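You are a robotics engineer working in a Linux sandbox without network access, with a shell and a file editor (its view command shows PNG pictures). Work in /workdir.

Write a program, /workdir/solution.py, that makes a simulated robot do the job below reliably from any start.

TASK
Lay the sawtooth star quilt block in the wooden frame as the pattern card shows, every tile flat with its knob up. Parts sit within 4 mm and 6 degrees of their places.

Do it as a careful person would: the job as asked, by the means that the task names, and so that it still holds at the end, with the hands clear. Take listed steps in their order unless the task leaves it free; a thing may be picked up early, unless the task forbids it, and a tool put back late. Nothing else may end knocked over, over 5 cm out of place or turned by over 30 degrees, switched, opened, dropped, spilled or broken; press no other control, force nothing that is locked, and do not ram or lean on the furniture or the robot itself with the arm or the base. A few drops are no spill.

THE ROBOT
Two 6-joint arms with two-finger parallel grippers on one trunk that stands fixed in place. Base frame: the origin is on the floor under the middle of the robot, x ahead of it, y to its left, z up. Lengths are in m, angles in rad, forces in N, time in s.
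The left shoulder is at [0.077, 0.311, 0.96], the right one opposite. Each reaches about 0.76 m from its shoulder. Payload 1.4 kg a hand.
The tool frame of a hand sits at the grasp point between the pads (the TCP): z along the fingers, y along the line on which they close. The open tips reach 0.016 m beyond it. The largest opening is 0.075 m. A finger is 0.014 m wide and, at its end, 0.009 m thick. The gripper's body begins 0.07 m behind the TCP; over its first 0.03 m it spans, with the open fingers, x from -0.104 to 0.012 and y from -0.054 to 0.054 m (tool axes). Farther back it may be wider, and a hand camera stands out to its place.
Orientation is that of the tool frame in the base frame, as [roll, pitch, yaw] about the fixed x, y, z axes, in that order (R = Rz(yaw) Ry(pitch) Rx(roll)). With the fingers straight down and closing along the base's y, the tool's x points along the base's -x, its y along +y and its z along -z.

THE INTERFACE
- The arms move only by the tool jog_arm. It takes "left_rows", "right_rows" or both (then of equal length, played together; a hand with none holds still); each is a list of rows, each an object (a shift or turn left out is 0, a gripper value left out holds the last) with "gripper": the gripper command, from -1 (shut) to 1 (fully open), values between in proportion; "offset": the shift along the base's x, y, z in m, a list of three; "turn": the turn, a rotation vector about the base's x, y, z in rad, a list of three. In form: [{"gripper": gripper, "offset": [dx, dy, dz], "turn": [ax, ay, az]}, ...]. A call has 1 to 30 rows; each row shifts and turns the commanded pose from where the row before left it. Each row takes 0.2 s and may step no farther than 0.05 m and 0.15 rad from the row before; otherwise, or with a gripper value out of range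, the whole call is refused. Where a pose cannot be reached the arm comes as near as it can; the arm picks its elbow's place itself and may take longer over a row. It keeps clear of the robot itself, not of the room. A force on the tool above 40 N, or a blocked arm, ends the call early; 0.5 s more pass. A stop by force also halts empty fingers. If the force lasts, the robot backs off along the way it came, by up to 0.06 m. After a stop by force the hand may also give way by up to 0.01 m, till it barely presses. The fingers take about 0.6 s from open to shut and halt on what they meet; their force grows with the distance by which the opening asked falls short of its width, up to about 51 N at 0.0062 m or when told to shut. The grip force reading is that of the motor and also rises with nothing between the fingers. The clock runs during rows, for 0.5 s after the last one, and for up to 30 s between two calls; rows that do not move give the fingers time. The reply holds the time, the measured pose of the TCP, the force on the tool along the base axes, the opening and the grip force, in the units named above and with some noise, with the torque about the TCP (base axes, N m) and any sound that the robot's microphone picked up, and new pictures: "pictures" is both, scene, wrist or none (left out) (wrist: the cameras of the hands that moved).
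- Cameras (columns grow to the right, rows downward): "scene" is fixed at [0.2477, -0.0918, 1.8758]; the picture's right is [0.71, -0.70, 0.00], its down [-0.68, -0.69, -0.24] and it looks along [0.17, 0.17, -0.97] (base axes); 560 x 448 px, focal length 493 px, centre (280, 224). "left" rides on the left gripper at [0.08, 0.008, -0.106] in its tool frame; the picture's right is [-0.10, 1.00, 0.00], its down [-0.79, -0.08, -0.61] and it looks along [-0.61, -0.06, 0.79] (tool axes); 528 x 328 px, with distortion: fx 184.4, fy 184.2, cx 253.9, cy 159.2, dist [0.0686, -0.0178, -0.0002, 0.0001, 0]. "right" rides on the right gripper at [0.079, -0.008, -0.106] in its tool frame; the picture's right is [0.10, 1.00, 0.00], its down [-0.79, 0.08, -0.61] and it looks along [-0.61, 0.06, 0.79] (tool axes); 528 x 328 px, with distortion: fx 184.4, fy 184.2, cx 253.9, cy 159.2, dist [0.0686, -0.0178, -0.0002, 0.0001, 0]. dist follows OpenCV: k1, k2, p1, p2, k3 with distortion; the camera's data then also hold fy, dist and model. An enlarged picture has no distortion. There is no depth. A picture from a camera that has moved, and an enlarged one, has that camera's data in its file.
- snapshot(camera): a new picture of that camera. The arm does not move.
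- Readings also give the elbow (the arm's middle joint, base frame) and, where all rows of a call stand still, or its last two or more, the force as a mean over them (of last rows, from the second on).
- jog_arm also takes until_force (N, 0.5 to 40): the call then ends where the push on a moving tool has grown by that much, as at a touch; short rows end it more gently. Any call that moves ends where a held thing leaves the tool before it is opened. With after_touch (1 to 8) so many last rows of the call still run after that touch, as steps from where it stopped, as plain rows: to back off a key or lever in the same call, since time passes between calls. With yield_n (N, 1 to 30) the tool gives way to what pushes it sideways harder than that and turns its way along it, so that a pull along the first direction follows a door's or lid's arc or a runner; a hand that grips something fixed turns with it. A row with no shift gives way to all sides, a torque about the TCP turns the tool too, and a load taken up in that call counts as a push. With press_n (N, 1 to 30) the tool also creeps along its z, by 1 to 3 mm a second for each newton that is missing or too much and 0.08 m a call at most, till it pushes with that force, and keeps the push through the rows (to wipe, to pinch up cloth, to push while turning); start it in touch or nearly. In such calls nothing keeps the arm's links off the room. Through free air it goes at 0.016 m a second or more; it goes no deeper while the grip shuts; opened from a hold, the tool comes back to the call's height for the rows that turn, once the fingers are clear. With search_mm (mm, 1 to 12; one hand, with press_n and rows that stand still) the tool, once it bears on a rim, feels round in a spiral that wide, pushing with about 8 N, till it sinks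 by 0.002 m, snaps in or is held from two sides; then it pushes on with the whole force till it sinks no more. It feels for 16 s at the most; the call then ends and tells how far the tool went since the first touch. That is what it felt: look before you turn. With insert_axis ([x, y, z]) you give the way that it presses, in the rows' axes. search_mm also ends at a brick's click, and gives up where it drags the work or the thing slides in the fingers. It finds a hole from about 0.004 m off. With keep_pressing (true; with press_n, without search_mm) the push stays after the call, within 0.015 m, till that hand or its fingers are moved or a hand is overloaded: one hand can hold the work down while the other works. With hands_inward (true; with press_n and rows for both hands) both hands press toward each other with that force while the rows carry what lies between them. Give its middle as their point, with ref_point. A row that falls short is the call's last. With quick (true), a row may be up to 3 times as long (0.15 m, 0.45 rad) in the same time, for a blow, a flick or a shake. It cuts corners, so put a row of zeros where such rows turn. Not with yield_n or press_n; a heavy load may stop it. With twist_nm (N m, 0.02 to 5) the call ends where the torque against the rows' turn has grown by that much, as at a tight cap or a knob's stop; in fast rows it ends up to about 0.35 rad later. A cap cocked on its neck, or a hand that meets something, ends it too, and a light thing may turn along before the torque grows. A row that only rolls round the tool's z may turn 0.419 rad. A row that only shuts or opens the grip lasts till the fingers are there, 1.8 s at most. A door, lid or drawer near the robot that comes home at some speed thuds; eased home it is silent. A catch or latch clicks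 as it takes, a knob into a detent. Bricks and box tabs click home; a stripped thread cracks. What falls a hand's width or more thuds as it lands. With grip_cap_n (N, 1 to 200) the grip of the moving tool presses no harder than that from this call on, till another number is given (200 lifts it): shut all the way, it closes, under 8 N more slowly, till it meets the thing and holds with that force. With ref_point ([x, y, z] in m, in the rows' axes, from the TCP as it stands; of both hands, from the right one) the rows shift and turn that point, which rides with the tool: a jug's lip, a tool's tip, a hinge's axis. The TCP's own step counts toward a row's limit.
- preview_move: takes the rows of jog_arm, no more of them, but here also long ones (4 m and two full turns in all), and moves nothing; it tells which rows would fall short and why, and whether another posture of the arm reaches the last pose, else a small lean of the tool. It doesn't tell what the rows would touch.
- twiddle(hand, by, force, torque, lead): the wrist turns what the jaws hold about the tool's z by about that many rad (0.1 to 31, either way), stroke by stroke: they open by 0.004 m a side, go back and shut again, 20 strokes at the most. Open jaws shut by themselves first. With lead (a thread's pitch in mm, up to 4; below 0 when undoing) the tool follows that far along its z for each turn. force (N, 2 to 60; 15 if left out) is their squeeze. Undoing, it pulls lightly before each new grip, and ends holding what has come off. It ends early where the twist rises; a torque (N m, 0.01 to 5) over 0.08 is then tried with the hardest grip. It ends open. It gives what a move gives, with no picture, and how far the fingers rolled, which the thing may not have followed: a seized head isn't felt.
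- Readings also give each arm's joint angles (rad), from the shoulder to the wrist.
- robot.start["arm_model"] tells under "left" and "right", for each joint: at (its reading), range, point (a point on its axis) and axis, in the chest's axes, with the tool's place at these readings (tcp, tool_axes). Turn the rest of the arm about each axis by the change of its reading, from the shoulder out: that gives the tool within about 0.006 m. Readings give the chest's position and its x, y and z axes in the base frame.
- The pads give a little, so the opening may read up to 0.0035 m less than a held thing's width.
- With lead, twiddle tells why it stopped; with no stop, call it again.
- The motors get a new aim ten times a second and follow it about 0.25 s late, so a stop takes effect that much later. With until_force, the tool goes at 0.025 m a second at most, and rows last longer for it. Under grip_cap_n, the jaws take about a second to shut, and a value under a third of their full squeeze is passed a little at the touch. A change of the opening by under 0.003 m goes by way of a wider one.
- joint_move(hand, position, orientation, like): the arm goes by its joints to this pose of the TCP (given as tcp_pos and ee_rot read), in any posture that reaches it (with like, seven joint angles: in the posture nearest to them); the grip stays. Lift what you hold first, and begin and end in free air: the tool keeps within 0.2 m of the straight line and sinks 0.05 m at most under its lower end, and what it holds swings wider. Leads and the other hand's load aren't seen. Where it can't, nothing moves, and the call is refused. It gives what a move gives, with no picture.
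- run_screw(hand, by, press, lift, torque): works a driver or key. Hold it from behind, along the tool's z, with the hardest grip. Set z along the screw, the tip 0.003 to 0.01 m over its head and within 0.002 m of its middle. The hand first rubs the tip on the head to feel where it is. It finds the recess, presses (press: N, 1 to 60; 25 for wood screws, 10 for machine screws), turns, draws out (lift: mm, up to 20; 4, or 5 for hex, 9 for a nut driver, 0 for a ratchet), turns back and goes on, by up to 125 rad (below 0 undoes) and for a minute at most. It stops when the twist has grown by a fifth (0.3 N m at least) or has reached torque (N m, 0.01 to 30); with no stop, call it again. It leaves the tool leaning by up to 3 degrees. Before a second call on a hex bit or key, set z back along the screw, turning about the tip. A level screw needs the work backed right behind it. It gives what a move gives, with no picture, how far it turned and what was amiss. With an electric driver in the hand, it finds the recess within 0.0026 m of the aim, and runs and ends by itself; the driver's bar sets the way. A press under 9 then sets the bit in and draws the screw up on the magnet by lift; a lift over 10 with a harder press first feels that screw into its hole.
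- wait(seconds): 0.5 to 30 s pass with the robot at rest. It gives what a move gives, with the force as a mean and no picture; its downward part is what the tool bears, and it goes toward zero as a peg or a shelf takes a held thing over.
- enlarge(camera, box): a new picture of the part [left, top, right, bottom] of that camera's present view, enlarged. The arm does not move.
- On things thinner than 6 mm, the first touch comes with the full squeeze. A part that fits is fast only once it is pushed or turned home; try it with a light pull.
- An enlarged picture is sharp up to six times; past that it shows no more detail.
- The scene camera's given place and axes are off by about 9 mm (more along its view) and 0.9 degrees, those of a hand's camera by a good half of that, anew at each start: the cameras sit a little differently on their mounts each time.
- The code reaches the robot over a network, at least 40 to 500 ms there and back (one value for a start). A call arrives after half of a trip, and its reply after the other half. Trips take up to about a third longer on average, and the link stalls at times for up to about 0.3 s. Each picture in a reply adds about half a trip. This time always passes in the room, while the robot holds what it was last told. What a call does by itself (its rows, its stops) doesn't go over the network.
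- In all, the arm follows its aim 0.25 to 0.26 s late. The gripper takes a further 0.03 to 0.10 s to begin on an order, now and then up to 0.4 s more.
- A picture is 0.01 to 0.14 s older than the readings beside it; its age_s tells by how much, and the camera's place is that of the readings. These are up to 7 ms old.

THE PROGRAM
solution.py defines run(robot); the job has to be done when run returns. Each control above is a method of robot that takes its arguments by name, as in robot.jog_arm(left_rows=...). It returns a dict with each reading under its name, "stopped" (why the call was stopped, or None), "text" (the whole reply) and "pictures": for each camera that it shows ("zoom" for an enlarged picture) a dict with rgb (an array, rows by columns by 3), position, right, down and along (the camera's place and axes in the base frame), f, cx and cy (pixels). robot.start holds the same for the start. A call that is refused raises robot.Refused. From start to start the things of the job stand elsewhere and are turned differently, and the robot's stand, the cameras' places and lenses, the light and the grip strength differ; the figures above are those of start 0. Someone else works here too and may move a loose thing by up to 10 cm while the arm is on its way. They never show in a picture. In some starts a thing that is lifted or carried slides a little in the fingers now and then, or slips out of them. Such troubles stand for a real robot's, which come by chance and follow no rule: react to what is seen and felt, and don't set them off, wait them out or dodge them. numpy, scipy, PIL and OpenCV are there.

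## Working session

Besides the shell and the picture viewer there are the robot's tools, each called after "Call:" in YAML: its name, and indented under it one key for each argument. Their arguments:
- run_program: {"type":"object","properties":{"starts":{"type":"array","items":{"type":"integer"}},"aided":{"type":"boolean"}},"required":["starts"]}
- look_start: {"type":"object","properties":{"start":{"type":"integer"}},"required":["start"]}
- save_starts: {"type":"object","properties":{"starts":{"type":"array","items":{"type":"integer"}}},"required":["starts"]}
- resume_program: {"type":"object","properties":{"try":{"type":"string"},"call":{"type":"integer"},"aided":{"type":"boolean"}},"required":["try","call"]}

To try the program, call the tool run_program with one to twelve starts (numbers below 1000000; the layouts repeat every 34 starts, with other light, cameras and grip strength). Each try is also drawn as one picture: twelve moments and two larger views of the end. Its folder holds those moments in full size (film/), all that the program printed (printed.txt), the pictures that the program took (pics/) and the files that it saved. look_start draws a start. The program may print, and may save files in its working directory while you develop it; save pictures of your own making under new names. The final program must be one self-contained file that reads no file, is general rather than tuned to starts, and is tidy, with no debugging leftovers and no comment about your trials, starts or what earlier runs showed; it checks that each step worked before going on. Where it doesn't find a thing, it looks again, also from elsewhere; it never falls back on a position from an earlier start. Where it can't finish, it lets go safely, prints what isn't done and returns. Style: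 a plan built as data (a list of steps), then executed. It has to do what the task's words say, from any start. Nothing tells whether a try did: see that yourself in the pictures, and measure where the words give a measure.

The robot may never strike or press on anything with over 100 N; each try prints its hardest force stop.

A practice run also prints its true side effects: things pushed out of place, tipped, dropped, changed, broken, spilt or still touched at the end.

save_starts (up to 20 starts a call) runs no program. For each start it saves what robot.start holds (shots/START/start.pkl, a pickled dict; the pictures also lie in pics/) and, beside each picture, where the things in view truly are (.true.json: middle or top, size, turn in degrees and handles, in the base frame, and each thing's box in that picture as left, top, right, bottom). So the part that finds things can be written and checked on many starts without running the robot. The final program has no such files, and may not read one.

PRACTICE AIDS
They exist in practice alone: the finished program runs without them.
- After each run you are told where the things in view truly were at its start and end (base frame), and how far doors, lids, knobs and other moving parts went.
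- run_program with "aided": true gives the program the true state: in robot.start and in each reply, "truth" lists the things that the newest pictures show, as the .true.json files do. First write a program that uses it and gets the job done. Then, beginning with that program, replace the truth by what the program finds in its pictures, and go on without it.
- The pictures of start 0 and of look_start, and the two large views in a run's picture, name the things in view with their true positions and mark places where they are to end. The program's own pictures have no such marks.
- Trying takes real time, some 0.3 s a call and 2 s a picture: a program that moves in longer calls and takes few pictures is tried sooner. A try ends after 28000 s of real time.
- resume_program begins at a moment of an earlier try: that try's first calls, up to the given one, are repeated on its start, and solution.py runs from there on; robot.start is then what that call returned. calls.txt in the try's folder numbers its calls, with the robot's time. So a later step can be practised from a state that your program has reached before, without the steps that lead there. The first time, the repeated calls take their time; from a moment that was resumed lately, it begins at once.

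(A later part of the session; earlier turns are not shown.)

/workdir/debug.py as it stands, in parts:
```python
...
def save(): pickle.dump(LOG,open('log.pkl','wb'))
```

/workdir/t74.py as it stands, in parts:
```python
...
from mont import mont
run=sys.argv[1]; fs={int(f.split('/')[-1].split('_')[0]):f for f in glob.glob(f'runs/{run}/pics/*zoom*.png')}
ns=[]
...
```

View /workdir/v/b.png

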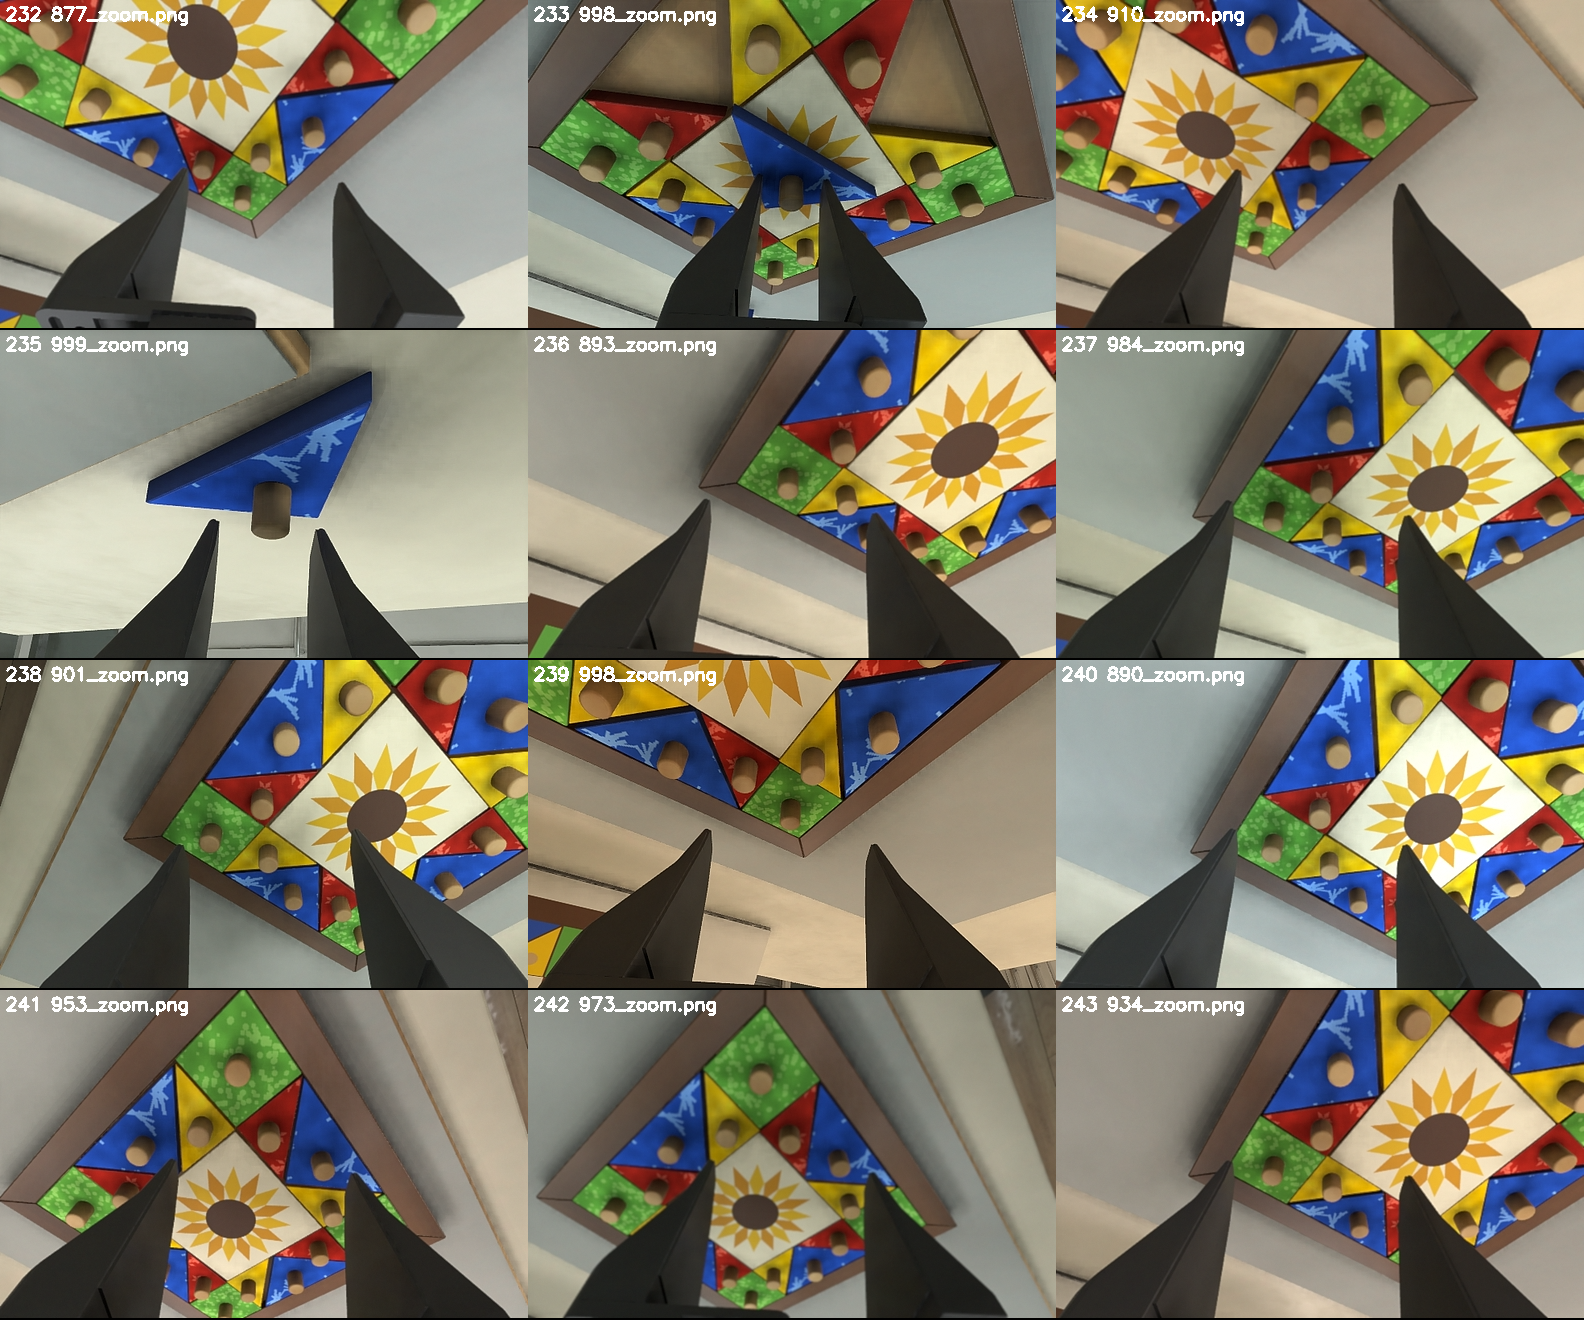

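```bash
cd /workdir && cat > close.py <<'E'
import sys, glob
import numpy as np, cv2
from PIL import Image
run = sys.argv[1]
out = []
for s in sys.argv[2:]:
    d = f'runs/{run}_start{s}'
    fs = sorted(glob.glob(d + '/pics/*zoom*.png'), key=lambda f: int(f.split('/')[-1].split('_')[0]))
    for f in fs[-3:]:
        im = np.array(Image.open(f).convert('RGB'))
        im = cv2.resize(im, (528, int(528 * im.shape[0] / im.shape[1])))
        c = np.zeros((330, 528, 3), np.uint8); c[:im.shape[0]] = im[:330]
        cv2.putText(c, s + ' ' + f.split('/')[-1], (5, 20), 0, 0.6, (255, 255, 255), 2)
        out.append(c)
Image.fromarray(np.vstack([np.hstack(out[i:i+3]) for i in range(0, len(out), 3)])).save('v/b.png')
E
python3 close.py 039 233 235 236 239
```

```text
(no output)
```

View /workdir/v/b.png

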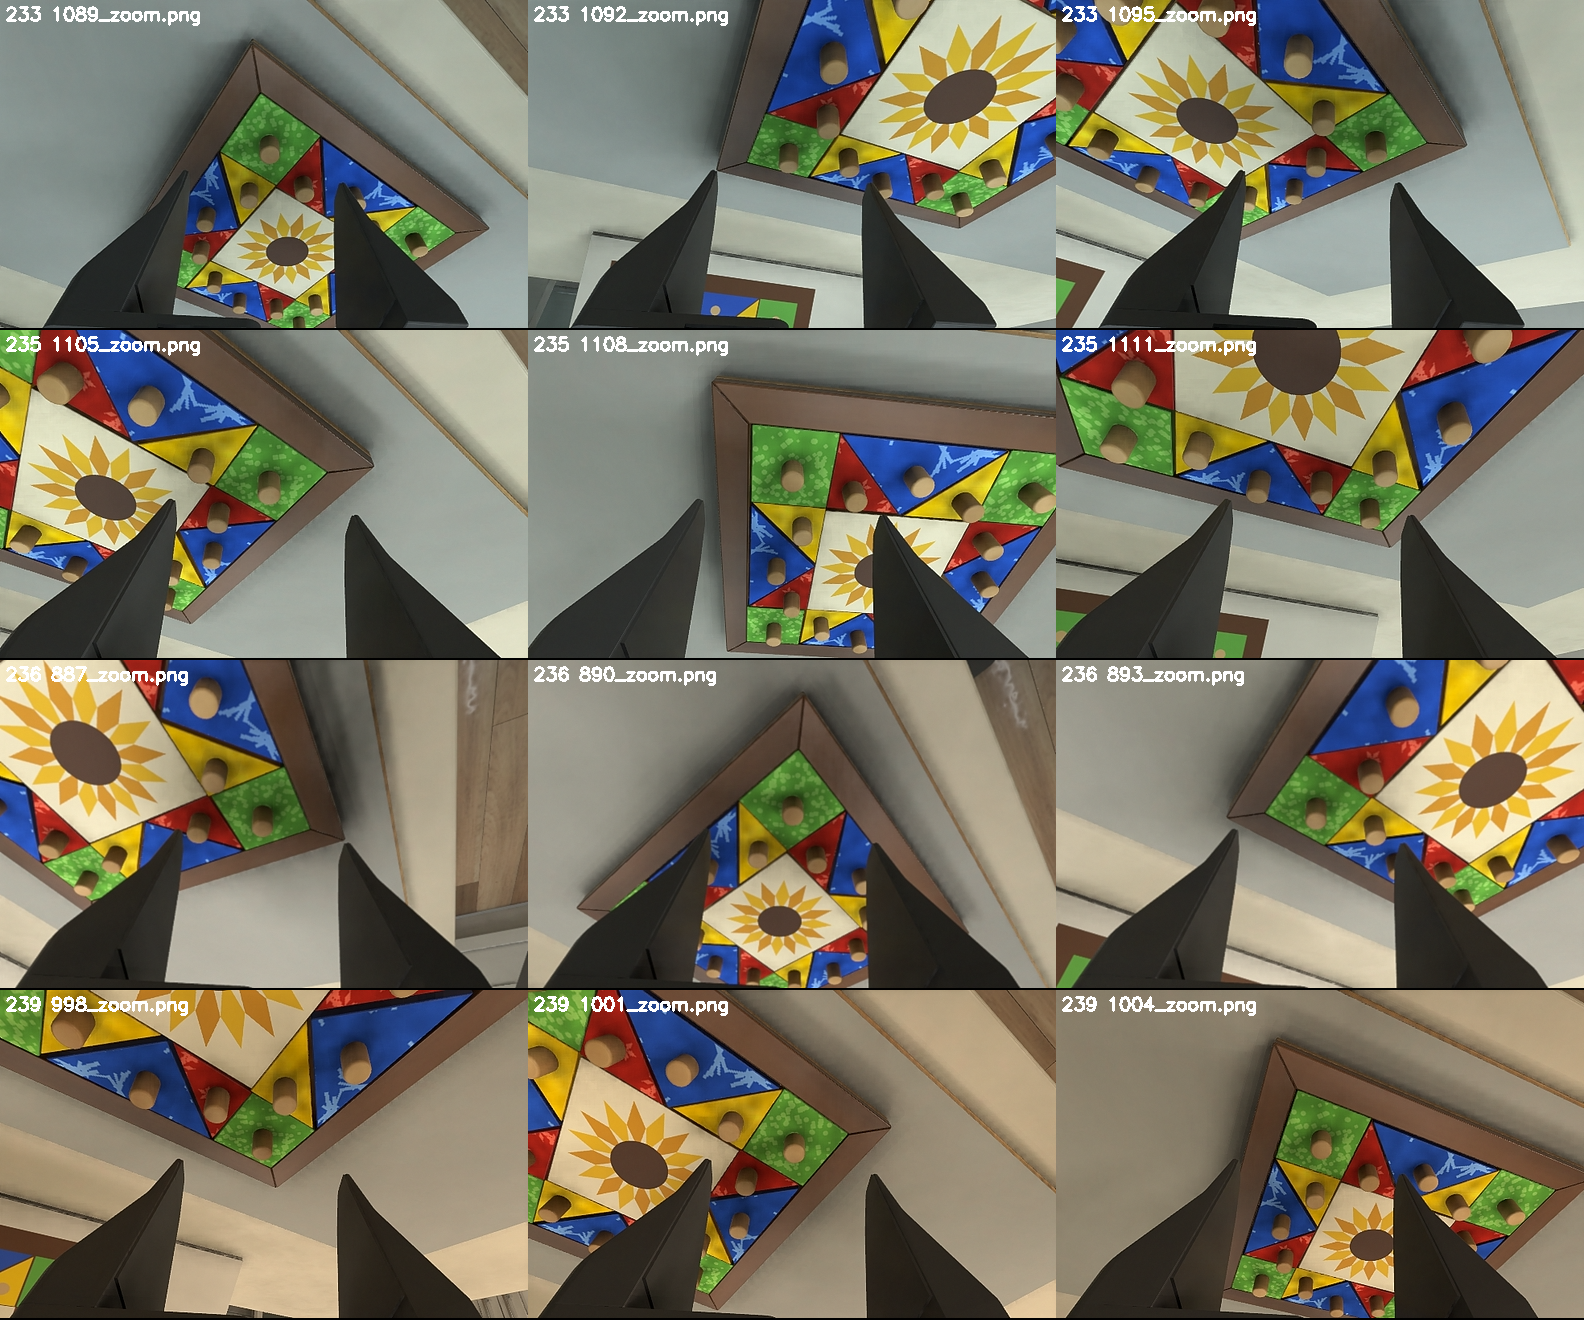

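```bash
cd /workdir && cmp solution.py runs/039_start243/solution.py && echo "same file as tried"; grep -n "^import\|^from" solution.py; grep -niE "trial|start [0-9]|earlier run|debug|truth|open\(|todo" solution.py; grep -n "print(" solution.py; tail -22 solution.py; cat runs/039_start*/printed.txt | sort | uniq -c
```

```text
same file as tried
7:from contextlib import contextmanager, suppress
8:from dataclasses import dataclass
9:from itertools import count, product
11:import cv2
12:import numpy as np
13:from scipy.linalg import block_diag
14:from scipy.optimize import minimize
15:from scipy.spatial.transform import Rotation
1440:        """Whether what a picture shows at a place on the table is in truth the block on the card."""
1277:        print(f"Trying again: {trouble}.")
1945:            print(f"Trouble: {trouble}.")
1966:    print(f"Not laid: {', '.join(unsure)}." if unsure else "The block is laid.")
            print(f"Trouble: {trouble}.")
    return False


def run(robot):
    job = Job(robot)
    parking = [(job.park, arm) for arm in job.arms]
    plan = [*parking,
            *((job.calibrate, arm) for arm in job.arms),
            (job.read_card,),
            (job.survey,),
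            (job.gather,),
            *((job.lay, slot) for slot in job.slots),
            (job.check_block,)]
    for step in plan:
        if not carry_out(*step):
            break
    for step in [(job.let_go,), *parking]:
        carry_out(*step)
    unsure = [f"{slot.colour or ''} {slot.kind}".strip() for slot in job.slots
              if slot.laid is None or slot in job.doubted]
    print(f"Not laid: {', '.join(unsure)}." if unsure else "The block is laid.")
     12 The block is laid.
      1 Trying again: a green tile is not where it was.
      1 Trying again: a red tile is not where it was.
      1 Trying again: a yellow tile is not where it was.
      1 Trying again: the fingers missed a blue tile.
      1 Trying again: the green tile has left the fingers.
      2 Trying again: the green tile has slid in the fingers.
      2 Trying again: the red tile has slid in the fingers.
      1 Trying again: the right arm cannot get at the red tile.
      2 Trying again: the yellow tile has slid in the fingers.
```

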